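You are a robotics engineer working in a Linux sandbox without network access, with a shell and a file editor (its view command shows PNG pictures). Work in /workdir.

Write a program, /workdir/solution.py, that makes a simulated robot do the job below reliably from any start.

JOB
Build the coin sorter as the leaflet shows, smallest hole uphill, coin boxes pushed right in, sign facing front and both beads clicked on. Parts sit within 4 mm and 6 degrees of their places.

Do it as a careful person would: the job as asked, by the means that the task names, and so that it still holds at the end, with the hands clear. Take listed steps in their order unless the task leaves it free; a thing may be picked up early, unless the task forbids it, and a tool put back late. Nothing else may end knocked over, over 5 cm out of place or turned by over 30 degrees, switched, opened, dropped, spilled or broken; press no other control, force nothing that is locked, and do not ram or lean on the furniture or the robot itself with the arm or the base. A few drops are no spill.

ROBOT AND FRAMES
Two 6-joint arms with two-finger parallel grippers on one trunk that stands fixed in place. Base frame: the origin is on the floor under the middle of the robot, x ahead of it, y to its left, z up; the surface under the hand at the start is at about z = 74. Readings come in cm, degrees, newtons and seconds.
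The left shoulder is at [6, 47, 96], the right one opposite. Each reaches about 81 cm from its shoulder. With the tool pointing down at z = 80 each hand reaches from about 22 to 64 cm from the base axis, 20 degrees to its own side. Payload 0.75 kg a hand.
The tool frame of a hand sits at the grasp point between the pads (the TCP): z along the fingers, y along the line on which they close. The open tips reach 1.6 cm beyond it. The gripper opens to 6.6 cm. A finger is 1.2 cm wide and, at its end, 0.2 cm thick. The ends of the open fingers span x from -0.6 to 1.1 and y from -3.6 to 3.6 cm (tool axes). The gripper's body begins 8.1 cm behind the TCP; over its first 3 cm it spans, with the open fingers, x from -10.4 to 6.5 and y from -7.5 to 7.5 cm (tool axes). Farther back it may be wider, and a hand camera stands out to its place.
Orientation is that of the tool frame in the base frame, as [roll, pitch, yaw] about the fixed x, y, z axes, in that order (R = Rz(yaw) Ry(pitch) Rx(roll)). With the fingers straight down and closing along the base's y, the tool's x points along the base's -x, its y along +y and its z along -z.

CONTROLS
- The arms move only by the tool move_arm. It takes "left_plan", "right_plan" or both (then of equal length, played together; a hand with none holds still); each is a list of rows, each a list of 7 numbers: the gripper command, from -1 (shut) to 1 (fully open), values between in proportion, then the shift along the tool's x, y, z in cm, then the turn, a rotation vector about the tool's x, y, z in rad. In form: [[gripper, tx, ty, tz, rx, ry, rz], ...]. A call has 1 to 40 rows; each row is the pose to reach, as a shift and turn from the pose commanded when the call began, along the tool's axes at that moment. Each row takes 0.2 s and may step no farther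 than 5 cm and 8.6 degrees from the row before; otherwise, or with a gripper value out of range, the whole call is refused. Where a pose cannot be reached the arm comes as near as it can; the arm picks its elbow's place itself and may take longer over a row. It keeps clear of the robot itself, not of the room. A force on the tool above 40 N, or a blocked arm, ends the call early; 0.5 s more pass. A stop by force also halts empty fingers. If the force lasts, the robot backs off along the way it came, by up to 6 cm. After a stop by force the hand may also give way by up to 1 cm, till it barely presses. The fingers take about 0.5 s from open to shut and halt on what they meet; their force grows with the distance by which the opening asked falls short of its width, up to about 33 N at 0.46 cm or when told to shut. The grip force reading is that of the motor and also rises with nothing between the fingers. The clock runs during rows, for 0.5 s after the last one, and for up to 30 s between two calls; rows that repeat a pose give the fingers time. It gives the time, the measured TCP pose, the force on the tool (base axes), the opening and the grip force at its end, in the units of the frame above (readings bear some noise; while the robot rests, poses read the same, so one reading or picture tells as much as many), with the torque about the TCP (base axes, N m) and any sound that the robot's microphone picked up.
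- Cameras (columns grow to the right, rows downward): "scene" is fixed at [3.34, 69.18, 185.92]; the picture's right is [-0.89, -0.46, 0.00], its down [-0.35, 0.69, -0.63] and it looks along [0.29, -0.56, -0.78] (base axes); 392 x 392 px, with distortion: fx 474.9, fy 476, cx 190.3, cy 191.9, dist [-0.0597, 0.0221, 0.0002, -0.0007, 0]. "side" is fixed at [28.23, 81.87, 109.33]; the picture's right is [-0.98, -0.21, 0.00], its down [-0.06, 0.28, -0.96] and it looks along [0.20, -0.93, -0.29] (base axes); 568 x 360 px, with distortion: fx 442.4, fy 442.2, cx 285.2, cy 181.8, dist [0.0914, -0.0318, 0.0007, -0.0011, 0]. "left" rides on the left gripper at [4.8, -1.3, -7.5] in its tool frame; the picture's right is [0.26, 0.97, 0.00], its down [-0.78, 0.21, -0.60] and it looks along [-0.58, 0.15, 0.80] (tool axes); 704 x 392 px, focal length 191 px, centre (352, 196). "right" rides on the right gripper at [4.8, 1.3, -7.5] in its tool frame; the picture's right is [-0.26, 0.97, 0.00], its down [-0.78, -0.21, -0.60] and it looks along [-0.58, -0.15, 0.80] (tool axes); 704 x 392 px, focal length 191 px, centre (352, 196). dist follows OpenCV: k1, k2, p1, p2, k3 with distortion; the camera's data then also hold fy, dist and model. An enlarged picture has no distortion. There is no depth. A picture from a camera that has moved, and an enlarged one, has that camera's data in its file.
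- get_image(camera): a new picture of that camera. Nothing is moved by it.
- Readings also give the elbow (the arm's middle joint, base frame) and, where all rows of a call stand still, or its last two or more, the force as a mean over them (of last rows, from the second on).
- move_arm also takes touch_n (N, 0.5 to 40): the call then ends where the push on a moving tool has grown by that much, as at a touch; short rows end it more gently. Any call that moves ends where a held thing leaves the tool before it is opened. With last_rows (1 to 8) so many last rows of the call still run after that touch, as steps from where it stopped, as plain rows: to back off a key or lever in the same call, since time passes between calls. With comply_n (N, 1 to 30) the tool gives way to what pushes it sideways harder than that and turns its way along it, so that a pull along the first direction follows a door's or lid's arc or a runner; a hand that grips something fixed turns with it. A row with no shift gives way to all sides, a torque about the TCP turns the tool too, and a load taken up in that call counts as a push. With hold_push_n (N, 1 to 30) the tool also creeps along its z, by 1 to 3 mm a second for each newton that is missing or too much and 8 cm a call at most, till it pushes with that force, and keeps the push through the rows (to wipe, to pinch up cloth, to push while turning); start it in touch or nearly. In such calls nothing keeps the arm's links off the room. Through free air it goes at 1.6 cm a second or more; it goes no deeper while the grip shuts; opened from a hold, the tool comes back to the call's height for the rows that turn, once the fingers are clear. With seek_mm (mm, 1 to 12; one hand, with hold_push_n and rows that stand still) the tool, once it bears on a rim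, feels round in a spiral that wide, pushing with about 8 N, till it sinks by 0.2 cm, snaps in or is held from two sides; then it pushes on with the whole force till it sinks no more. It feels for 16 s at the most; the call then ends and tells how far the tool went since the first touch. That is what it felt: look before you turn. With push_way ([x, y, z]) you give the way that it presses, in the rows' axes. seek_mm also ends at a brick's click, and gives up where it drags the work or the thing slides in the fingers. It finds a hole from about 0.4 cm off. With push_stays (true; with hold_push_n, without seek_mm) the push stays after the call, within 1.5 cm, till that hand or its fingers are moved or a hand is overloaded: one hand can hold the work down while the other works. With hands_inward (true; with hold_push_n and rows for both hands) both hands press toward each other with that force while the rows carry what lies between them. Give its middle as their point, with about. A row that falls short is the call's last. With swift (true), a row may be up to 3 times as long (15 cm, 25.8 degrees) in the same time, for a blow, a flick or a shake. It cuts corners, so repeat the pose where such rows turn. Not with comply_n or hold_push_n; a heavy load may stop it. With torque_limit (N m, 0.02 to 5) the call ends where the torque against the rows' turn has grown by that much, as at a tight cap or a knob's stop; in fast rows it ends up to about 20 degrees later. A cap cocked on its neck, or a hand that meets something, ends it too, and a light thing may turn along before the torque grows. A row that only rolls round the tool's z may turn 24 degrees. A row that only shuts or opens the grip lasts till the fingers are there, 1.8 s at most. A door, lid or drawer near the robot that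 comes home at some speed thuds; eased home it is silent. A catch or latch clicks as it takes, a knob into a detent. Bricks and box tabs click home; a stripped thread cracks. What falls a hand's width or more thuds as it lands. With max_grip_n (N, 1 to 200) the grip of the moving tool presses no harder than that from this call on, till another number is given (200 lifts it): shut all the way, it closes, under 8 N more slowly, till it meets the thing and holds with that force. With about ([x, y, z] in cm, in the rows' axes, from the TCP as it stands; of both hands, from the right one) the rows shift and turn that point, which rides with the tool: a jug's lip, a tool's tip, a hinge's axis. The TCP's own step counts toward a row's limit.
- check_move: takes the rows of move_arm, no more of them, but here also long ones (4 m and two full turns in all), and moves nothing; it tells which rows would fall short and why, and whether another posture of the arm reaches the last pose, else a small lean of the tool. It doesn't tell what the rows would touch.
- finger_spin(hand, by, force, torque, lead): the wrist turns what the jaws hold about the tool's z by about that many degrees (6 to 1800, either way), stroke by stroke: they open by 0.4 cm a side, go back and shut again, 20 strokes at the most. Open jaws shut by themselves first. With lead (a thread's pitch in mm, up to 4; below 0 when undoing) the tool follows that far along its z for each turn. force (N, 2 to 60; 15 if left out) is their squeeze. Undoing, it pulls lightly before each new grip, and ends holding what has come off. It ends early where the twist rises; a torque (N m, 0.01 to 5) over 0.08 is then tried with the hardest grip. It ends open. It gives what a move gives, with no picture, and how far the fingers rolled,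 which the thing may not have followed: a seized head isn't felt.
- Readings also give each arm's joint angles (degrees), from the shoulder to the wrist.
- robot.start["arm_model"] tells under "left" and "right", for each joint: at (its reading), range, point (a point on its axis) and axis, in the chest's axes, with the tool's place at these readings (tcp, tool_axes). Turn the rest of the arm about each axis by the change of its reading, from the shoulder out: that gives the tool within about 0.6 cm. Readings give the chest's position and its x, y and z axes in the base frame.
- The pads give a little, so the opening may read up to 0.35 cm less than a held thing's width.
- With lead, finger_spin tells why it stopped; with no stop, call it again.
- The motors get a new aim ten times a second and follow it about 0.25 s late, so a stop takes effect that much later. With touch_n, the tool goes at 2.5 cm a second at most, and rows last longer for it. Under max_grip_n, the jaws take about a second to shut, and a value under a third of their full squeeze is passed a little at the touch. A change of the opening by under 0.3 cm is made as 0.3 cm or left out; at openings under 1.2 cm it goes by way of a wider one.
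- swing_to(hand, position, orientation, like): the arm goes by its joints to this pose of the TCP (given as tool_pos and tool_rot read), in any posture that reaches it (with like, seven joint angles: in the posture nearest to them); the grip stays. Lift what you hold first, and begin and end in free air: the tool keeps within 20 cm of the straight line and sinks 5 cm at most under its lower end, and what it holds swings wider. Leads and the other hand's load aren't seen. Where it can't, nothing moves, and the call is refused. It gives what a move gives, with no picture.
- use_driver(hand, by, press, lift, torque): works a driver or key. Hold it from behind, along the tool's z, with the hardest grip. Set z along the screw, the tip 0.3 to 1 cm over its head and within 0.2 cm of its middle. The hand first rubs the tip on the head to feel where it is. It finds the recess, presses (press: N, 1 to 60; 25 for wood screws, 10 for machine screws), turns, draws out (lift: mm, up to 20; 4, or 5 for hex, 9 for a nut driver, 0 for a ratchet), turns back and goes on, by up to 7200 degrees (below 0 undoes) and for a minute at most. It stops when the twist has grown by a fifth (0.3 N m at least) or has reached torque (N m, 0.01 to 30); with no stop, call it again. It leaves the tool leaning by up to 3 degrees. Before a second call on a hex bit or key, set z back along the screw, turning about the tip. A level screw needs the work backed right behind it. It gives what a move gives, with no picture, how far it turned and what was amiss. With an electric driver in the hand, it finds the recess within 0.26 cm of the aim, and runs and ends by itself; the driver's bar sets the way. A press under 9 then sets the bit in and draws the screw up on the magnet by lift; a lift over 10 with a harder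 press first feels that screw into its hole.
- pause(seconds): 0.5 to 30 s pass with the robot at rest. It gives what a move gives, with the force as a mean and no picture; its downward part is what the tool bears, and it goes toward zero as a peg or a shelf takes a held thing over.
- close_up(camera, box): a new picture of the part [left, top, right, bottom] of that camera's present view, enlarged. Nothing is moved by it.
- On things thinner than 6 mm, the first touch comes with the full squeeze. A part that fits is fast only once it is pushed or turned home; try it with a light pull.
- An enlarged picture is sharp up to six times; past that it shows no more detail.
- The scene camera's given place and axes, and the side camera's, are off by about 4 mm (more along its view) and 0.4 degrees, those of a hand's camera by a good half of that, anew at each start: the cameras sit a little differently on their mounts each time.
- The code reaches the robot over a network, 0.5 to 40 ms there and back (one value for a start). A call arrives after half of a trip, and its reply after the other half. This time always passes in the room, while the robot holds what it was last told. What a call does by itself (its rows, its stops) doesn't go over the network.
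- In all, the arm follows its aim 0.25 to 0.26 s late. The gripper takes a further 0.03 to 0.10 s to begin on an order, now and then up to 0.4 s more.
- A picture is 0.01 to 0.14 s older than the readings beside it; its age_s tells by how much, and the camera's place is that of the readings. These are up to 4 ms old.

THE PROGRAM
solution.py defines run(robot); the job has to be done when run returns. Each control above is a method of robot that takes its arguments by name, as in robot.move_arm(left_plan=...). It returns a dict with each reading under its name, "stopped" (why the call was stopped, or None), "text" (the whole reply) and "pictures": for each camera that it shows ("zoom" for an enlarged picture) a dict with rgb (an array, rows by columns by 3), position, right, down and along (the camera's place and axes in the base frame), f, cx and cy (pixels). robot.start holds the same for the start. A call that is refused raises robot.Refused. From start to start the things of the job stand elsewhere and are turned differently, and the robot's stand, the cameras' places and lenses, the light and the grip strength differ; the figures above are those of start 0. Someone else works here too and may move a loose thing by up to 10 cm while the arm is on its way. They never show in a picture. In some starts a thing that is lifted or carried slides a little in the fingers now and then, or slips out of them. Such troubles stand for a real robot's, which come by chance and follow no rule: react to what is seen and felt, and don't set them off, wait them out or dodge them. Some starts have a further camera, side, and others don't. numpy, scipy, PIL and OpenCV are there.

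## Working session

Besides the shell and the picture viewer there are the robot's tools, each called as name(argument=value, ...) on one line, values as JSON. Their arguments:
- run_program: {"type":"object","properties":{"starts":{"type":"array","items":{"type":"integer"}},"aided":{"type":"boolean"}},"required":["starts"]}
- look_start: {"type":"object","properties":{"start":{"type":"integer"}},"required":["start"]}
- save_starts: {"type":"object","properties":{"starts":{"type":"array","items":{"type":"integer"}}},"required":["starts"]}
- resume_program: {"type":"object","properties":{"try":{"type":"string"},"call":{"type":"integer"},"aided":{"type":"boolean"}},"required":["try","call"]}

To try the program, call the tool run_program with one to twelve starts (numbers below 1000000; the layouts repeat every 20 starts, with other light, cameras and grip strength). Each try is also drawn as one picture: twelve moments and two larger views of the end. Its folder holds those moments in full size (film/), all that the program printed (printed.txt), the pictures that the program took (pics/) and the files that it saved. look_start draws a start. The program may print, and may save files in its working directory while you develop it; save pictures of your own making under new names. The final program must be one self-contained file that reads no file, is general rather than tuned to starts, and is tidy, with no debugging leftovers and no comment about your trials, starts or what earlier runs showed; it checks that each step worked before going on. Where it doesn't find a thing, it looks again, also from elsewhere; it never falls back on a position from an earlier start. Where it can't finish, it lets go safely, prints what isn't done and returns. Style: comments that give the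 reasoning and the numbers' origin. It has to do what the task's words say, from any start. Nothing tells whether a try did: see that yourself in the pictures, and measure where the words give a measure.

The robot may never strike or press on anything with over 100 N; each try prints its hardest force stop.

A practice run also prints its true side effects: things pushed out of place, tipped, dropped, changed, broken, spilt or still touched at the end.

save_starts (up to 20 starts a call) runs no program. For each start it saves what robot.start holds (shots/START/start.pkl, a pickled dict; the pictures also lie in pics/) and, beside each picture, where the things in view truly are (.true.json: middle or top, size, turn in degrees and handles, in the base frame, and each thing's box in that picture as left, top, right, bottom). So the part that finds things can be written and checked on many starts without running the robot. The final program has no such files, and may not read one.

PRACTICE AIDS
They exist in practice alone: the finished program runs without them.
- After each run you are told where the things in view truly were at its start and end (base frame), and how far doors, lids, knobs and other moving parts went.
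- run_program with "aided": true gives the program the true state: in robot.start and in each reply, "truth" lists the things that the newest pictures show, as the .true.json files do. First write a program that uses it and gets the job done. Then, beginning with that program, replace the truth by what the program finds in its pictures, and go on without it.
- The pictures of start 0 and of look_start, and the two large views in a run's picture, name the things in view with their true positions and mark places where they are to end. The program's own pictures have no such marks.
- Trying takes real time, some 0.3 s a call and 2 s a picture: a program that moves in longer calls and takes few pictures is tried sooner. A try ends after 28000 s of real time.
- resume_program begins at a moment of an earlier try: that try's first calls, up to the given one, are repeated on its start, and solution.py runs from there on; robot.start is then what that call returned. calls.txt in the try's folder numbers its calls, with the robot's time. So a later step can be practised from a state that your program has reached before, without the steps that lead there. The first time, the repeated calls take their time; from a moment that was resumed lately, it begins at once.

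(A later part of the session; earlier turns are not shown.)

```bash
cd /workdir && cat src/70_work.py
```

```text
# --------------------------------------------------------------------------------------
# The work: taking a part, setting it in under the other hand's camera, and checking it.
# --------------------------------------------------------------------------------------

PLAY = slack((0.04, 0.04, 0.015), 0.2)        # how far a part may have moved in its slots since it was last seen
POST_PLAY = slack((0.02, 0.02, 0.015), 0.5)   # a post can lean by a degree in its socket
ALONG_PADS = np.array([1, 0, 1, 0, 1, 0])     # the parts of a twist (tool axes) that shut fingers leave free
MISHAPS = 5                                   # so many are put up with for one part


class Worker(Planner):
    # ---- taking hold

    def locate(self, arm, thing):
        """Finds, from one picture, where a hand truly is and how a thing stands on its tray or on the board."""
        support = thing.chain()[-1]
        sight = self.sight(arm, self.on(support), apply(thing.world(), thing.shape.points), 4 + 2 * arm.strangeness())
        self.bearing(arm, support, sight)
        fit = Fit([sight], {arm.hand: slack(0.2, 0.4), thing: slack((0.08, 0.08, 0.03), 1.0)}).refine(8)
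        self.report("locate " + thing.name, fit)
        arm.sighted()
        return fit

    def approach(self, arm, thing, grip, wary):
        """Brings the open fingers round a thing, looking twice on the way in. wary: mind its neighbours too."""
        for back in (2.5, 0):
            fit = self.locate(arm, thing)
            if fit.agreement([thing])[0] < 0.5 or thing in self.parts and not self.is_seen(thing, fit, 0.5):
                fit.undo()
                raise Trouble(f"the {thing.name} is not where it was")
            for other in self.on(thing.chain()[-1])[1:]:
                share, total = fit.agreement([other])
                if wary and other.loose() and total > 60 and share < 0.35:
                    raise Trouble(f"the {other.name} is not where it was")
            arm.move(thing.world() @ grip @ shift(z=-back), step=0.8, learn=0.5)
        hold = thing.world() @ grip
        arm.settle(hold, PINCH, (0.2, 0.08, 0.2), hold[:3, :3], tries=4)
        dbg("pinch miss", arm.miss(hold, PINCH) @ hold[:3, :3])
        if norm(arm.miss(hold, PINCH)) > 0.6:
            raise Trouble(f"the hand does not get to the {thing.name}")

    def pinch(self, arm, thing, grip, how, wary=True):
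        """Shuts the fingers on a thing, with the tool at a pose given in the thing's frame."""
        self.make_way(arm, [thing.world() @ grip @ shift(z=-back) for back in (0, BACK)])
        arm.set_opening(how.width + how.gap)
        self.travel(arm, thing.world() @ grip @ shift(z=-BACK))
        outside = arm.hand.world()
        try:
            self.approach(arm, thing, grip, wary)
            arm.shut(how.squeeze)
            dbg("opening", arm.opening)
            if not how.fits(arm.opening):
                raise Trouble(f"the fingers did not shut on the {thing.name}")
        except Trouble:
            arm.set_opening(how.width + how.gap)
            arm.move(outside)
            raise

    def let_go(self, arm, how):
        arm.move(arm.hand.world())   # with no push left in the joints, the hand stays put as it opens
        arm.held = None
        arm.set_opening(how.width + how.gap)
        arm.move(arm.hand.world() @ shift(z=-BACK), step=0.8)

    def shift_board(self, place):
        """Slides the empty board over the table by the socket of its right post."""
        arm, board = self.right, self.board
        grip = grip_pose(SOCKET.points[0], SOCKET.leans[0])
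        self.pinch(arm, board, grip, SOCKET)
        arm.move(place @ grip, step=0.6)
        board.local = place.copy()
        self.let_go(arm, SOCKET)
        # The trays have stayed, so they tell the board's shift from the hand's error.
        sight = self.sight(arm, [board, self.right_tray, self.left_tray])
        fit = Fit([sight], {board: slack((1, 1, 0), (0, 0, 8)), arm.hand: slack(0.3, 0.6)}).search([board])
        self.report("board moved", fit)
        if fit.agreement([board])[0] < 0.5 or norm(difference(board.local, place) / slack(1, 4)) > 1:
            raise Trouble("the board did not follow the hand")
        arm.sighted()

    def take(self, plan, part, wary):
        arm, source = plan.arm, plan.source
        part.local = source.local.copy()
        self.make_way(arm, [source.stop() @ part.world() @ plan.grip])
        self.pinch(arm, part, plan.grip, part.how, wary)
        # The fingers centre the part between them and turn it flat against their faces.
        arm.pads.local, arm.held, arm.plan = shift(*PINCH), part, plan
        slip = to_twist(inv(arm.pads.world()) @ part.world() @ plan.grip @ shift(*PINCH))
        part.parent, part.local = arm.pads, from_twist(slip * ALONG_PADS) @ inv(plan.grip @ shift(*PINCH))
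        self.draw_out(arm, source, arm.hand.world())

    def draw_out(self, arm, spot, inside):
        """Takes the held part out to a spot's first stop. inside: the hand's pose with the part right in."""
        if any(spot.aside):
            arm.move(shift(*spot.outward(spot.engage + HOVER / 2)) @ inside, step=0.6)
        arm.move(spot.stop() @ inside, step=0.6)

    # ---- setting in

    def stations(self, arm, part, spot, poses):
        """Where the idle hand is to watch the way in from, clear of the working hand's poses.

        One view tells depth poorly, so a second one is sought that looks from a direction as unlike as may be.
        """
        entry = shift(*spot.outward(spot.engage)) @ spot.world()
        eye, room, tip = arm.other, swept(arm, poses), apply(entry, part.how.tip)
        details, distances = [apply(entry, point) for point in part.how.details], (30, 36, 44, 52)
        for elevations, visible in (((50, 40, 60, 30), details), ((40, 30, 50, 60), ()))[not details:]:
            first = self.station(eye, tip, arm.side * np.array([50, 65, 35, 80]), elevations, distances, 20, room, visible)
            if first is not None:
                break
        else:
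            raise Trouble(f"the {eye.name} hand finds no place to watch from")
        middle = apply(entry, part.shape.middle)
        taken = abs(np.arctan2(*(tip - (first @ eye.camera.local)[:3, 3])[1::-1])) / DEG
        for azimuth in sorted(range(5, 100, 10), key=lambda azimuth: -abs(azimuth - taken))[:6]:
            second = self.station(eye, middle, [arm.side * azimuth], (30, 40, 20, 55), distances, 20, room)
            if second is not None:
                dbg("stations", [(T @ eye.camera.local)[:3, 3] - tip for T in (first, second)])
                return [first, second]
        return [first]

    def watch(self, arm, part, spot, stations):
        """Pictures of a part at its spot: the other hand's from each station, and last this hand's own.

        Gives them with the slack of all frames but the part's.
        """
        region = np.vstack([apply(T, part.shape.points) for T in (part.world(), spot.world())])
        others = [thing for thing in self.on(spot.support) if thing is not part]
        eye, counted, sights, free = arm.other, others + [part], [], {}
        for station in sorted(stations, key=lambda T: norm(difference(T, eye.hand.world()))):
            self.stand_at(eye, station)
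            seen = [self.sight(eye, counted, region, 3 + 2 * eye.strangeness())]
            self.bearing(eye, spot.support, seen[0])
            seen += [self.sight(eye, counted, apply(part.world(), [point]), 4) for point in part.how.details]
            free[self.kept(eye, seen)] = slack(0.2, 0.4)
            sights += seen
        strange = arm.strangeness()
        sights.append(self.sight(arm, counted, region, 3 + 2 * strange))
        free[arm.hand] = slack(0.15 + 0.75 * strange, 0.3 + 2 * strange)
        free.update({other: POST_PLAY if other.how.kind == "post" else PLAY for other in others[1:]})
        return sights, free

    def look_at_work(self, arm, part, spot, stations, doubt):
        """Fits both hands and the part in the fingers to pictures from both hands.

        doubt: 1 where the part may have moved in the fingers since it was last seen, less where it has had little cause.
        """
        if not part.how.fits(arm.opening):
            raise Trouble(f"the {part.name} is no longer between the fingers")
        sights, free = self.watch(arm, part, spot, stations)

        def fit_with(sights, free, slide, swing):
            """A part can slide and swing along the pads, but it stays flat between them."""
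            flat = shift(*PINCH) @ from_twist(to_twist(shift(*-PINCH) @ arm.pads.local) * ALONG_PADS)
            return Fit(sights, {**free, arm.pads: slack((slide, 0.06, slide), (0.7, swing, 0.7))}, {arm.pads: flat})

        fit = fit_with(sights, free, 0.2 * doubt, 2 * doubt).refine(8)
        if doubt >= 1 or fit.agreement([part])[0] < 0.68:
            # The hand may be off, or the part may have moved farther between the fingers, or both.
            fit.undo()
            moved = [(view, drawn, counted if view.camera is arm.camera else [part]) for view, drawn, counted in sights]
            for swing in (7, 20):
                rough = fit_with(moved, {arm.hand: free[arm.hand]}, 0.5, swing)
                for frames in ([arm.hand], [arm.hand, arm.pads], [arm.pads]):
                    rough.search(frames, keep=2)
                self.report("search " + part.name, rough)
                if rough.agreement([part])[0] > 0.6:
                    break
            fit = fit_with(sights, free, 0.2, 2).refine(8)
        self.report("work " + part.name, fit)
        if fit.agreement([part])[0] < 0.5:
            raise Trouble(f"the {part.name} is not seen in the fingers")
        arm.sighted()

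    def goal(self, part, spot):
        """A spot as a pose in the room. The sign and the beads go by where the posts' tips are."""
        target = spot.local
        if part.how.kind in ("sign", "bead") and same_place(spot, part.home):
            left, right = ((apply(post.local, (0, 0, POST_LENGTH)) - post.home.local[:3, 3]) * [1, 1, 0]
                           for post in self.parts if post.how.kind == "post")
            if part.how.kind == "sign":
                target = nudged(target, np.r_[(left + right) / 2, 0, 0, (right - left)[0] / (2 * POST_Y)])
            else:
                target = shift(*(left if target[1, 3] > 0 else right)) @ target
        return spot.support.world() @ target

    def hand_at(self, arm, spot, short=0.0):
        """The hand's pose that has the held part so far short of a spot, on its way in."""
        return shift(*spot.outward(short)) @ self.goal(arm.held, spot) @ inv(arm.held.world()) @ arm.hand.world()

    def short_of(self, part, spot):
        """How far a part's tip still has to go."""
        tip = part.how.tip
        return (apply(part.world(), tip) - apply(self.goal(part, spot), tip)) @ spot.outward(1)

    def enter(self, arm, part, spot, stations, aside):
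        """Lines the held part up and slides it in. False where it meets a rim instead.

        The joints give way, so a part that is held up stays short of its aim, and presses with a few newtons only.
        """
        how, engage = part.how, spot.engage
        arm.move(self.hand_at(arm, spot, engage + 0.5), step=0.5, learn=0.5)
        self.look_at_work(arm, part, spot, stations, 0.5)
        tip = apply(inv(arm.hand.world()) @ part.world(), how.tip)
        axes = spot.support.world()[:3, :3]
        arm.settle(aside @ self.hand_at(arm, spot, engage + 0.25), tip, how.within, axes, tries=12)
        dbg("settled", arm.miss(self.hand_at(arm, spot, engage + 0.25), tip) @ axes)
        for n, short in enumerate(np.linspace(max(engage - 0.5, 0), how.snap, int(engage / 1.4) + 1 + (engage > 0.5))):
            trail = arm.trail
            arm.move(aside @ self.hand_at(arm, spot, short), step=0.35, learn=0.4)
            dbg(" in", round(short, 2), arm.miss(self.hand_at(arm, spot, short), tip) @ axes)
            allowed = short + (0.45 if n else 0.33)
            # A long way in is watched as it goes. Once in, a part that seems held up is looked at before it is drawn out.
            if engage > 5 and n % 2 == 0 and short > 0 or n and self.short_of(part, spot) > allowed:
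                self.look_at_work(arm, part, spot, stations, 0.5)
            if self.short_of(part, spot) > allowed:
                arm.trail = trail   # this miss was no fault of the command
                return False
        return True

    def click_on(self, arm, way):
        """Presses harder and harder until a click is heard. Push fits are said to take up to 25 N."""
        clicks, start = arm.clicks, arm.hand.world()
        try:
            for force in range(6, 32, 2):
                arm.press(start, way * force)
                dbg("press", force, tw(difference(arm.hand.world(), start)), "force", arm.robot.last[arm.name + "_wrist_force"], arm.opening)
                if arm.clicks > clicks:
                    break
            arm.press(arm.hand.world(), way * 5)
        except Trouble:   # the robot's own stop on force
            if arm.clicks == clicks:
                raise
        return arm.clicks > clicks

    def seat(self, arm, spot):
        """Carries the held part to a spot, sets it in, lets go and looks whether it sits."""
        part, how = arm.held, arm.held.how
        inside = self.hand_at(arm, spot)
        poses = [spot.stop() @ inside, self.hand_at(arm, spot, spot.engage), inside, inside @ shift(z=-BACK)]
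        self.make_way(arm, poses)
        self.travel(arm, poses[0])
        stations = self.stations(arm, part, spot, poses)
        watched = stations if how.details else stations[:1]
        # A part that has swung in the fingers is first set straight, well short of the way in.
        for _ in range(4):
            self.look_at_work(arm, part, spot, watched, 1)
            stop = spot.stop() @ self.hand_at(arm, spot)
            if norm(difference(stop, arm.hand.world())[3:]) < 2.5 * DEG:
                break
            arm.move(stop, step=0.5, learn=0.5)
        # Where it meets the rim, it is tried again with both views, then also a little to each side.
        crosswise = sorted(np.argsort(np.abs(spot.way))[:2], key=lambda axis: how.within[axis])
        across = (spot.support.world()[:3, :3] * how.within)[:, crosswise]
        clicked = False
        try:
            for offsets in ((0, 0), (0, 0), (3, 0), (-3, 0), (0, 2), (0, -2), (3, 2), (-3, -2), (3, -2), (-3, 2)):
                aside = shift(*across @ offsets)
                if self.enter(arm, part, spot, watched, aside):
                    break
                watched = stations
            else:
                raise Trouble(f"the {part.name} does not go in")
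            if how.snap and same_place(spot, part.home):
                clicked = self.click_on(arm, -spot.outward(1))
            else:
                arm.press(aside @ self.hand_at(arm, spot), -spot.outward(how.push))
            if not clicked:
                self.look_at_work(arm, part, spot, watched, 1)
                dbg("seen", tw(difference(inv(spot.support.world()) @ part.world(), spot.local)))
                if self.short_of(part, spot) > 0.3:
                    raise Trouble(f"the {part.name} does not go right in")
        except Trouble:
            if how.fits(arm.opening):
                self.draw_out(arm, spot, self.hand_at(arm, spot))
            raise
        reached = self.goal(part, spot)
        part.lay(spot)
        part.put(reached)
        self.let_go(arm, how)
        if not clicked:
            self.check(arm, part, watched)

    def check(self, arm, part, stations):
        """Makes sure from pictures that a part sits in its spot, within the job's 4 mm and 6 degrees less a margin."""
        sights, free = self.watch(arm, part, part.spot, stations)
        self.bearing(arm, part.spot.support, sights[-1])
        fit = Fit(sights, {**free, part: slack((0.08, 0.08, 0.03), 1.0)}).refine(8)
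        self.report("check " + part.name, fit)
        arm.sighted()
        share = fit.agreement([part])[0]
        if share < 0.7:
            elsewhere = Fit([(*sight[:2], [part]) for sight in sights], {part: slack(0.4, 3)}).search([part])
            self.report("elsewhere " + part.name, elsewhere)
            if elsewhere.agreement()[0] < share + 0.15:
                elsewhere.undo()
            share = max(share, elsewhere.agreement()[0])
        off = difference(part.world(), self.goal(part, part.spot))
        off[:3] += np.cross(off[3:], part.world()[:3, :3] @ part.shape.middle)
        dbg("left at", tw(off), share)
        if share < 0.45 or norm(off[:3]) > 0.36 or norm(off[3:]) > 5 * DEG:
            raise Trouble(f"the {part.name} does not sit right")

    # ---- keeping going

    def holder(self, part):
        return next((arm for arm in self.arms if arm.held is part), None)

    def look_afresh(self, part):
        """After a mishap, finds again what may have been moved."""
        arm = self.holder(part)
        if arm and not part.how.fits(arm.opening):
            raise Trouble(f"the {part.name} has slipped out")
        support = arm.plan.target.support if arm else part.spot.support
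        if arm:
            self.find_support(arm.other, support, 3)
        else:
            eye = self.left if apply(support.world(), support.shape.middle)[1] > 0 else self.right
            self.park(eye.other)
            self.take_stock(eye, support)
            if not part.loose():
                part.lay(part.spot)
                sight = self.sight(eye, [part], apply(part.world(), part.shape.points), 5)
                fit = Fit([sight], {part: slack(0.3, 2)}).search([part])
                self.report("again " + part.name, fit)

    def bring(self, part):
        """Takes a part to its place, in as many legs as that needs."""
        for mishaps in range(MISHAPS + 1):
            try:
                if mishaps:
                    self.look_afresh(part)
                while not part.done:
                    if not self.holder(part):
                        plan = self.next_leg(part)
                        dbg("==", part.name, plan.arm.name, "lean", round(np.arccos(-plan.grip[2, 2]) / DEG), apply(plan.grip, PINCH), "to", plan.target.local[:3, 3])
                        self.take(plan, part, wary=mishaps < 2)
                    arm = self.holder(part)
                    self.seat(arm, arm.plan.target)
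                    part.done = same_place(part.spot, part.home)
                    checkpoint(self)
                return
            except Trouble as trouble:
                print(f"Mishap: {trouble}.")
        raise Trouble(f"the {part.name} could not be brought to its place")

    def lay_board(self):
        place = self.best_board_place()
        for mishaps in range(MISHAPS + 1 if place is not None else 0):
            try:
                if mishaps:
                    self.find_support(self.right, self.board, 5)
                return self.shift_board(place)
            except Trouble as trouble:
                print(f"Mishap: {trouble}.")

    def inspect(self):
        """A last look at the sorter with each hand. A part that both pictures belie is no longer taken for done."""
        shares = {part: [] for part in self.parts}
        for arm in self.arms:
            self.park(arm.other)
            middle = apply(self.board.world(), (0, 0, 8))
            station = self.station(arm, middle, -arm.side * np.array([25, 40]), (25, 35), (36, 42), 20)
            if station is None:
                continue
            self.stand_at(arm, station)
            points = np.vstack([apply(part.world(), part.shape.points) for part in self.parts])
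            sight = self.sight(arm, self.on(self.board), points, 3 + 2 * arm.strangeness())
            self.bearing(arm, self.board, sight)
            fit = Fit([sight], {arm.hand: slack(0.2, 0.4), **{part: PLAY for part in self.parts}}).refine()
            self.report("inspect", fit)
            for part in self.parts:
                share, total = fit.agreement([part])
                shares[part] += [share] * int(total > 25)
        for part in self.parts:
            part.done = max(shares[part], default=1) > 0.4

    def assemble(self):
        for part in self.parts:
            self.bring(part)
        self.inspect()
        # Of all parts, only the boxes can still be got at once the sorter stands.
        for part in self.parts:
            if part.how.kind == "box":
                self.bring(part)

    def put_back(self, arm):
        """Frees a hand after a failure: its part goes back where it came from, or is let go just over that place."""
        part, source = arm.held, arm.plan.source
        with suppress(Trouble):
            self.seat(arm, source)
        if arm.held:
            with suppress(Trouble):
                self.travel(arm, source.stop() @ self.hand_at(arm, source))
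                arm.move(self.hand_at(arm, source, source.engage), step=0.5)
            self.let_go(arm, part.how)

    def finish(self):
        for arm in self.arms:
            with suppress(Trouble):
                if arm.held:
                    self.put_back(arm)
        for arm in self.arms:
            with suppress(Trouble):
                self.park(arm)
        undone = [part.name for part in self.parts if not part.done]
        print("Not done: " + ", ".join(undone) + "." if undone else "The coin sorter is built.")
```

```bash
cd /workdir && cat src/48_kit.py src/50_scene.py
```

```text
# --------------------------------------------------------------------------------------
# Where each part is packed, where it belongs, and how it is handled.
# --------------------------------------------------------------------------------------

ROUND = tuple(range(0, 360, 15))
LYING = 1.0   # a part that merely lies somewhere is lowered on to its place from this height
HOVER = 1.8   # room round a part at its first stop: in a posture not yet sighted, the hand may be over 1 cm off


@dataclass
class Spot:
    """A place for a part on a tray or on the board."""
    support: Frame
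    local: np.ndarray
    engage: float = 0.3         # how far from there the part first meets what guides or holds it
    way: tuple = (0, 0, -1)     # the way in
    aside: tuple = (0, 0, 0)    # a part comes and goes this far to the side, away from a close neighbour

    def world(self):
        return self.support.world() @ self.local

    def outward(self, distance):
        return -distance * self.support.world()[:3, :3] @ self.way

    def stop(self):
        """The shift from the spot to where a part stops first on coming, and last on going."""
        return shift(*self.outward(self.engage + HOVER) + self.support.world()[:3, :3] @ self.aside)

    def turned(self, degrees):
        return replace(self, local=self.local @ turn("z", degrees))


@dataclass
class Handling:
    kind: str
    width: float                # between the fingers
    points: list                # where it may be pinched, best first
    leans: range                # how far the tool may lean from the vertical, best first
    yaw: float                  # 0: the fingers close along the part's y; 90: along its x
    turns: tuple                # turns about z that leave it the same
    tip: tuple                  # the point that goes in first
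    within: tuple               # how near that point has to be to the way in, along the board's x, y and z
    push: float = 4.0           # newtons with which it is pressed home
    gap: float = 2.4            # how much wider than the part the fingers open
    squeeze: float = 200.0      # newtons of grip at most; 200 is no limit
    snap: float = 0.0           # the last bit of the way, over which it has to be forced until it clicks
    details: tuple = ()         # points that the other hand takes enlarged pictures of

    def fits(self, opening):
        """Whether shut fingers at this opening are on the part. Their pads are said to give by up to 0.35 cm."""
        return self.width - 0.35 < opening < self.width + 0.2


SOCKET = Handling("socket", 2.2, [(POST_X, -POST_Y, 2.2)], [50], 0, (0,), (0, 0, 0), (0, 0, 0), gap=3.0)


class Part(Frame):
    def __init__(self, name, shape, how, packed, home, paint=None):
        super().__init__(name, packed.support, packed.local, shape)
        self.how, self.packed, self.home, self.spot, self.paint = how, packed, home, packed, paint
        self.done = False

    def lay(self, spot):
        self.parent, self.local, self.spot = spot.support, spot.local.copy(), spot

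    def loose(self):
        """Whether it just lies on a tray, where it may be moved about, rather than in a holder."""
        return self.parent is not self.home.support and self.parent is self.spot.support and self.spot.engage <= LYING


def kit(left, right, board):
    """All parts in the leaflet's order, from the left and the right tray to the board."""
    how = Handling("wall", CARD, [(0, y, 3.4) for y in (0, -2.5, -5)], range(20, 55, 5), 90, (0, 180),
                   (0, 0, -TAB), (0.03, 0.12, 0.15))
    parts = [Part("stop wall", wall_shape(), how, Spot(right, shift(0, 0, 0.6 + TAB), TAB),
                  Spot(board, shift(WALL_X, 0, 0), TAB, aside=(-HOVER, 0, 0)))]

    # From right to left, so that the slots that both arms reach stay free for passing ribs on.
    for k, y in ((4, 5), (3, 0), (2, -10), (1, 10), (0, -5)):
        how = Handling("rib", CARD, [(x, 0, rib_top(k) - 2.4) for x in (0, -1.2)], range(25, 60, 5), 0, (0, 180),
                       (0, 0, -TAB), (0.12, 0.03, 0.15))
        parts.append(Part(f"rib {k + 1}", rib_shape(k), how, Spot(left, shift(11, y, 0.6 + TAB), TAB),
                          Spot(board, shift(0, rib_y(k), 0), TAB, aside=(-HOVER, 0, 0))))

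    # The ramp lies on the downhill edges of the beds, and its low end is left 1 mm short of the stop.
    how = Handling("ramp", 3.8, [(0, y, 0.45) for y in (0.9, 1.5, -4.0)], range(10, 55, 5), 90, (0,),
                   (0, 0, 0), (0.05, 0.08, 0.15), push=2.0, gap=2.0, squeeze=20.0)
    home = shift(0, 1.78, rib_top(2) - 1 + SLOPE * (1.78 + CARD / 2)) @ turn("x", TILT)
    parts.append(Part("ramp", ramp_shape(), how, Spot(right, shift(-5.5, 0, 1.2), LYING), Spot(board, home, 1.1)))

    how = Handling("rail", CARD, [(0, y, 3.05 + SLOPE * y) for y in (0, -2.6, -5.2, -7.8)], range(20, 60, 5), 90, (0,),
                   (0, 0, 0), (0.05, 0.08, 0.2), gap=1.8)
    for name, x, side in (("back rail", 10.6, 1), ("front rail", 15.4, -1)):
        parts.append(Part(name, rail_shape(), how, Spot(right, shift(x, -0.85, 4.62), 3.2),
                          Spot(board, shift(side * RAIL_X, 0, rib_top(2) - NOTCH), 2 * NOTCH)))

    how = Handling("block", 4.4, [(0, 0, 1.3)], range(10, 50, 5), 0, (0, 180), (0, 0, 0), (0.05, 0.05, 0.15),
                   push=2.0, gap=1.6, squeeze=20.0)
    parts.append(Part("slot block", block_shape(), how, Spot(left, shift(-11.8, 6, FLOOR) @ turn("z", 90), LYING),
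                      Spot(board, shift(0, SEAT_Y, rib_top(2) - NOTCH + SEAT_Z - 0.6), 0.8)))

    # The boxes are thin and a full grip crushes them. The green one goes first: its place on the tray is the nearest
    # to the right arm. Each starts 4.5 mm above the board, half of the room that the rail leaves in the lowest bay.
    how = Handling("box", 1.8, [(-5.5, 0, 1.7)], range(30, 60, 5), 0, (0,), (4.5, 0, 0), (0.2, 0.05, 0.15),
                   push=1.0, gap=1.4, squeeze=8.0)
    for colour, bay, y in (("green", 2, -10.2), ("blue", 3, 3.4), ("yellow", 1, 10.2), ("red", 0, -3.4)):
        home = Spot(board, shift(WALL_X - CARD / 2 - 4.5, rib_y(bay + 0.5), 0), 9.35, (0.999, 0, -0.048))
        parts.append(Part(colour + " box", box_shape(), how, Spot(left, shift(-0.4, y, FLOOR), LYING), home, colour))

    how = Handling("post", 0.8, [(0, 0, 15.5), (0, 0, 17)], range(45, 85, 5), 0, ROUND, (0, 0, 0), (0.06, 0.06, 0.2),
                   details=((0, 0, 0),))
    for name, side in (("left post", 1), ("right post", -1)):
        parts.append(Part(name, post_shape(), how, Spot(right, shift(20.5, -5 * side, FLOOR), 3.4),
                          Spot(board, shift(POST_X, side * POST_Y, 0), 3.4)))

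    how = Handling("sign", 1.6, [(0, y, 2.8) for y in (0, -2, -4.5, -5.5)], range(10, 65, 5), 90, (0,),
                   (0, 0, 0), (0.07, 0.07, 0.2), push=2.0, details=((0, -POST_Y, 0), (0, POST_Y, 0)))
    parts.append(Part("sign", sign_shape(), how, Spot(right, shift(5, 0, FLOOR), LYING),
                      Spot(board, shift(POST_X, 0, COLLAR), POST_LENGTH - COLLAR)))

    how = Handling("bead", 1.8, [(0, 0, 1.1)], range(50, 10, -5), 0, ROUND, (0, 0, 0), (0.06, 0.06, 0.15), snap=0.62,
                   details=((0, 0, 0),))
    for name, side, y in (("right bead", -1, -9), ("left bead", 1, -3)):
        home = Spot(board, shift(POST_X, side * POST_Y, COLLAR + SIGN_HEIGHT), POST_LENGTH - COLLAR - SIGN_HEIGHT)
        parts.append(Part(name, bead_shape(), how, Spot(left, shift(-11.8, y, FLOOR), LYING), home, "red"))
    return parts
# --------------------------------------------------------------------------------------
# The table with all that is on it: keeping clear of it, and finding it in pictures.
# --------------------------------------------------------------------------------------


class Obstacles:
    """The boxes round some frames' shapes, for distances to points."""

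    def __init__(self, frames, wide_berth=()):
        boxes = [(frame.world(), low, high) for frame in frames for low, high in frame.shape.bounds]
        boxes += [(frame.world(), low - 1.5, high + 1.5) for frame in wide_berth for low, high in frame.shape.bounds]
        self.axes = np.array([T[:3, :3] for T, _, _ in boxes])
        self.middles = np.array([apply(T, (low + high) / 2) for T, low, high in boxes])
        self.halves = np.array([(high - low) / 2 for _, low, high in boxes])

    def distances(self, points, which=slice(None)):
        beyond = np.abs((points - self.middles[which, None]) @ self.axes[which]) - self.halves[which, None]
        return norm(np.maximum(beyond, 0), axis=2) + np.minimum(beyond.max(2), 0)

    def clearance(self, points, enough=4.0):
        middle = (points.min(0) + points.max(0)) / 2
        near = self.distances(middle[None])[:, 0] < norm(points - middle, axis=1).max() + enough
        return min(self.distances(points, near).min(), enough) if near.any() else enough


def finger_skin(arm, opening):
    return np.vstack([f.shape.skin + [0, side * opening / 2, 0] for f, side in zip(arm.fingers, (-1, 1))])


def swept(arm, poses):
    """The room that a hand takes up at some poses."""
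    return Obstacles([Frame("hand", None, T @ inv(arm.hand.world()) @ frame.world(), frame.shape)
                      for T in poses for frame in (arm.hand, *arm.fingers)])


def watching_pose(target, azimuth, elevation, distance, ahead):
    """The tool pose whose camera sees a target in the given direction, 'ahead' degrees ahead of the fingers' axis."""
    way = apply(turn("z", azimuth) @ turn("y", elevation), (1, 0, 0))
    return shift(*(target - distance * way)) @ turn("z", azimuth) @ turn("y", elevation + ahead - 90) @ DOWN @ shift(
        -4.8, 0, 7.5)


class Scene:
    def __init__(self, robot):
        self.left, self.right = self.arms = Arm(robot, "left"), Arm(robot, "right")
        self.left.other, self.right.other = self.right, self.left
        # Until they are found, the trays and the board are put in the middle of the part of the table where each
        # is searched for: ahead of the left arm, of the robot's middle and of the right arm.
        self.left_tray = Frame("left tray", None, shift(47, 20, TABLE), left_tray_shape())
        self.right_tray = Frame("right tray", None, shift(40, -40, TABLE), right_tray_shape())
        self.board = Frame("board", None, shift(50, -10, TABLE + BOARD), board_shape())
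        self.parts = kit(self.left_tray, self.right_tray, self.board)
        # The robot's own stand, and the back of the table from 5 cm behind the left tray, where the leaflet leans.
        self.room = [Frame("table", None, None, plain_block((18, 120), (-120, 120), (0, TABLE))),
                     Frame("stand", None, None, plain_block((-30, 18), (-70, 70), (79.5, 83.3))),
                     Frame("back", self.left_tray, None, plain_block((21.5, 60), (-50, 20), (0, 12))),
                     Frame("back", self.left_tray, None, plain_block((26, 60), (-50, 20), (12, 30)))]

    def things(self):
        return [self.left_tray, self.right_tray, self.board, *self.parts]

    def on(self, support):
        return [thing for thing in self.things() if support in thing.chain()]

    # ---- moving among things

    def obstacles(self, arm, but=None, other_arm=True):
        frames = [thing for thing in self.things() if thing is not but and arm.hand not in thing.chain()]
        other = [arm.other.hand, *arm.other.fingers, *arm.other.links] if other_arm else []
        return Obstacles(frames + self.room, other)

    def travel(self, arm, goal, may_ask=True):
        """Takes the hand, with what it holds, to a true pose: up and back as far as need be, across, and down.

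        may_ask: where the way is tight, the other arm may be parked first.
        """
        end = arm.joints_for(goal)
        if not arm.chain.easy(end):
            raise Trouble(f"the {arm.name} arm cannot reach")
        obstacles, start = self.obstacles(arm), arm.hand.world()
        skins = [arm.hand.shape.skin, finger_skin(arm, arm.opening)]
        if arm.held:
            skins.append(apply(inv(start) @ arm.held.world(), arm.held.shape.skin))
        skin = np.vstack(skins)
        ends = [(apply(T, skin), obstacles.clearance(apply(T, skin))) for T in (start, goal)]

        def length(a, b):
            return 45 * norm((a - b)[:3]) + 20 * norm((a - b)[3:])   # about the hand's way in cm

        def shortfall(a, b):
            """3 cm of room are wanted, except near the ends, where there may not be so much."""
            worst = 0
            for q in np.linspace(a, b, int(length(a, b) / 2.5) + 2):
                points = apply(arm.true_pose(q), skin)
                wanted = min([3.0] + [room - 0.3 + 0.2 * norm(points - at, axis=1).max() for at, room in ends])
                worst = max(worst, wanted - obstacles.clearance(points))
            return worst

        def waypoints(T, q):
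            inward = np.r_[(arm.chain.shoulder - T[:3, 3])[:2], 0]
            found = [(q, 0)]
            for up, back in ((4, 0), (9, 0), (3, 8), (9, 6), (15, 3), (15, 12), (21, 8), (21, 18)):
                above = shift(*(back * inward / norm(inward) + [0, 0, up])) @ T
                via = arm.joints_for(above, q) if arm.chain.stretch(above) < STRETCH else None
                if arm.chain.easy(via):
                    found.append((via, shortfall(q, via)))
            return found

        best = shortfall(arm.q, end), [end]
        if best[0] > 0:
            routes = itertools.product(waypoints(start, arm.q), waypoints(goal, end))
            for (a, bad_a), (b, bad_b) in sorted(routes, key=lambda r: length(arm.q, r[0][0]) + length(
                    r[0][0], r[1][0]) + length(r[1][0], end)):
                if max(bad_a, bad_b) < best[0]:
                    best = min(best, (max(bad_a, bad_b, shortfall(a, b)), [a, b, end]), key=lambda found: found[0])
        if best[0] > 1 and may_ask and not arm.other.held:
            self.park(arm.other, may_ask=False)
            return self.travel(arm, goal, may_ask=False)
        if best[0] > 2:
            raise Trouble(f"the {arm.name} arm finds no free way")
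        # Each leg starts and ends slowly, since the arm follows a quarter of a second late and would cut corners.
        path = []
        for a, b in zip([arm.q] + best[1], best[1]):
            if length(a, b) > 0:
                count = int(length(a, b) / 2.6) + 3
                path += [a + (b - a) * (1 - np.cos(np.pi * k / count)) / 2 for k in range(1, count + 1)]
        arm.follow(path or [end], learn=0.8)

    def park(self, arm, may_ask=True):
        """Takes a hand back toward its shoulder, high above its tray."""
        self.travel(arm, grip_pose((34, 33 * arm.side, TABLE + 27), 15, -10 * arm.side), may_ask)

    def make_way(self, arm, poses):
        """Parks the other hand if it is near any of this hand's coming poses."""
        other = arm.other
        skin = apply(other.hand.world(), np.vstack([other.hand.shape.skin, finger_skin(other, other.opening)]))
        if swept(arm, poses).clearance(skin, 6) < 6:
            self.park(other)

    def station(self, arm, target, azimuths, elevations, distances, ahead, keep_off=None, visible=()):
        """The first pose with a view of the target that a hand can take with room to spare, or None.

        keep_off: the room that the other hand is going to need. visible: points that nothing may hide.
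        """
        obstacles, things = self.obstacles(arm), self.obstacles(arm.other, other_arm=False)
        skin = np.vstack([arm.hand.shape.skin, finger_skin(arm, OPENING)])
        for distance, elevation, azimuth in itertools.product(distances, elevations, azimuths):
            T = watching_pose(target, azimuth, elevation, distance, ahead)
            points, lens = apply(T, skin), (T @ arm.camera.local)[:3, 3]
            rays = [point + np.arange(2, distance)[:, None] * (lens - point) / distance for point in visible]
            if (arm.chain.stretch(T) < STRETCH - 2 and obstacles.clearance(points) >= 4
                    and (keep_off is None or keep_off.clearance(points, 7) >= 7)
                    and all(things.clearance(ray) > 0.5 and keep_off.clearance(ray) > 0.3 for ray in rays)
                    and arm.chain.easy(arm.joints_for(T))):
                return T
        return None

    def stand_at(self, arm, station):
        if norm(difference(station, arm.hand.world()) / slack(2, 5)) > 1:
            self.travel(arm, station)
        if not arm.held and arm.grip < 1:
            arm.set_opening(OPENING)

    # ---- looking

    def sight(self, arm, counted, points=None, margin=0.0):
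        """A new picture, with all that may hide things in it and the things whose edges count."""
        drawn = self.things() + arm.fingers + [arm.other.hand, *arm.other.fingers, *arm.other.links]
        return arm.picture(points, margin), drawn, counted

    def kept(self, arm, sights):
        """Hangs a hand's sights on a stand-in for it, so that the hand may move on. Gives the stand-in."""
        stand_in = Frame("stand-in", None, arm.hand.world())
        for view, drawn, _ in sights:
            view.camera = Frame("camera", stand_in, arm.camera.local)
            drawn[:] = [Frame(f.name, stand_in, f.local, f.shape) if f in arm.fingers else f for f in drawn]
        return stand_in

    def bearing(self, arm, support, sight):
        """Finds a hand's true pose from its picture of a tray or the board with what stands on it."""
        strange, things = arm.strangeness(), self.on(support)
        sights = [(*sight[:2], things)]
        # A hand that has stood still since it was last sighted is where it was; any change is then the support's.
        hand = slack(0.2 + 0.7 * strange, 0.4 + 2 * strange) if strange > 0.005 else slack(0.06, 0.12)

        def borne_out(fit):
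            """The share of the edges that are seen, leaving out the loose part that fits worst: it may be gone."""
            loose = [[thing for thing in things if thing is not part] for part in things[1:] if part.loose()]
            return max(fit.agreement(some)[0] for some in [things] + loose)

        # The trays and the board lie loose, and each part that is drawn out or set in may shift them a little.
        fit = Fit(sights, {arm.hand: hand, support: slack((0.15, 0.15, 0), (0, 0, 0.4))})
        if strange > 0.3 or borne_out(fit.refine()) < 0.68:
            fit.undo()
            fit.search([arm.hand])
        share = borne_out(fit)
        if fit.agreement()[1] > 150 and (share < 0.6 or fit.surprise() > 25):
            # That explains the picture badly: something may have given the support a shove.
            self.report("bearing doubtful", fit)
            found = arm.hand.local.copy(), support.local.copy()
            fit.undo()
            shoved = Fit(sights, {arm.hand: hand, support: slack((1.5, 1.5, 0), (0, 0, 5))})
            if borne_out(shoved.search([support, arm.hand], count=5000)) > share - 0.02:
                fit = shoved
            else:
                arm.hand.local, support.local = found
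        self.report("bearing", fit)
        if borne_out(fit) < 0.52 or fit.agreement()[1] < 40 or fit.surprise() > 25:
            fit.undo()
            raise Trouble(f"the {support.name} is not where it was")
        arm.sighted()

    def overviews(self, arm, middle):
        """Takes a hand to one view of a place on the table after another, yielding at each."""
        outward = np.arctan2(*(middle - arm.chain.shoulder)[1::-1]) / DEG
        for azimuth, elevation, distance in ((0.5, 58, 36), (1, 50, 42), (0, 68, 40), (0.5, 45, 34)):
            azimuths = azimuth * outward * np.array([1, 0.5, 1.5])
            station = self.station(arm, middle, azimuths, (elevation, elevation + 8), [distance], 14)
            if station is not None:
                self.stand_at(arm, station)
                yield

    def find_support(self, arm, support, spread, turned=5):
        """Searches the table for a tray or the board, within about so many cm and degrees of where it is taken to be."""
        for _ in self.overviews(arm, apply(support.world(), support.shape.middle)):
            things, doubt = self.on(support), 0.4 + 0.6 * arm.strangeness()
            sight = arm.picture(), things + arm.fingers, things
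            fit = Fit([sight], {support: slack((spread, spread, 0), (0, 0, turned)), arm.hand: slack(doubt, 2.4 * doubt)})
            share, total = fit.search([support, arm.hand], count=8000, keep=5).agreement()
            self.report("find " + support.name, fit)
            if share > 0.55 and total > 100:
                arm.sighted()
                return
            fit.undo()
        raise Trouble(f"the {support.name} was not found")

    def is_seen(self, part, fit, least):
        """Whether the last picture of a fit shows at least such a share of a part's edges, and its colour."""
        share, total = fit.agreement([part])
        return share >= least and total > 8 and part.paint in (None, fit.sights[-1][0].paint_of(part))

    def find_loose(self, arm, part):
        """Looks for a part that lay on a tray, within the 10 cm by which someone may have moved it."""
        tray = part.parent
        others = Obstacles([other for other in self.on(tray)[1:] if other is not part])

        def plausible():
            return self.is_seen(part, fit, 0.55) and others.clearance(apply(part.world(), part.shape.skin)) > -0.3

        for _ in self.overviews(arm, apply(part.world(), part.shape.middle)):
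            sight = self.sight(arm, [part], apply(part.world(), part.shape.points), 11)
            self.bearing(arm, tray, sight)
            fit = Fit([sight], {part: slack((5, 5, 0.1), (0.5, 0.5, 12))}).search([part], plausible, count=12000, keep=10)
            self.report("find " + part.name, fit)
            if plausible():
                part.lay(replace(part.spot, local=part.local))
                return
            fit.undo()
        raise Trouble(f"the {part.name} was not found")

    def take_stock(self, arm, tray):
        """Finds a tray afresh, and each loose part that is no longer where it was on it."""
        self.find_support(arm, tray, 4)
        missing = []
        for part in self.on(tray)[1:]:
            if part.loose():
                sight = self.sight(arm, self.on(tray), apply(part.world(), part.shape.points), 5)
                fit = Fit([sight], {arm.hand: slack(0.2, 0.4), part: slack((0.2, 0.2, 0.03), (0.5, 0.5, 2))}).refine(8)
                self.report("stock " + part.name, fit)
                if not self.is_seen(part, fit, 0.62):
                    missing.append((fit.agreement([part])[0], part))
                fit.undo()
        for _, part in sorted(missing, key=lambda entry: entry[0]):
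            self.find_loose(arm, part)

    def survey(self):
        for arm in self.arms:
            raised = shift(z=max(0, TABLE + 28 - arm.hand.world()[2, 3])) @ arm.hand.world()   # well above the posts
            if arm.chain.stretch(raised) < STRETCH:
                arm.move(raised, step=2, learn=0.8)
            if not (arm.find_camera() or arm.find_camera()):
                print(f"The {arm.name} camera does not show its fingers well; going by its stated place.")
        # Both arms see the board, which ties together what each finds on its own side.
        self.find_support(self.right, self.right_tray, 7)
        self.find_support(self.right, self.board, 7)
        self.find_support(self.left, self.board, 0.3, 0.7)
        self.find_support(self.left, self.left_tray, 7)
```

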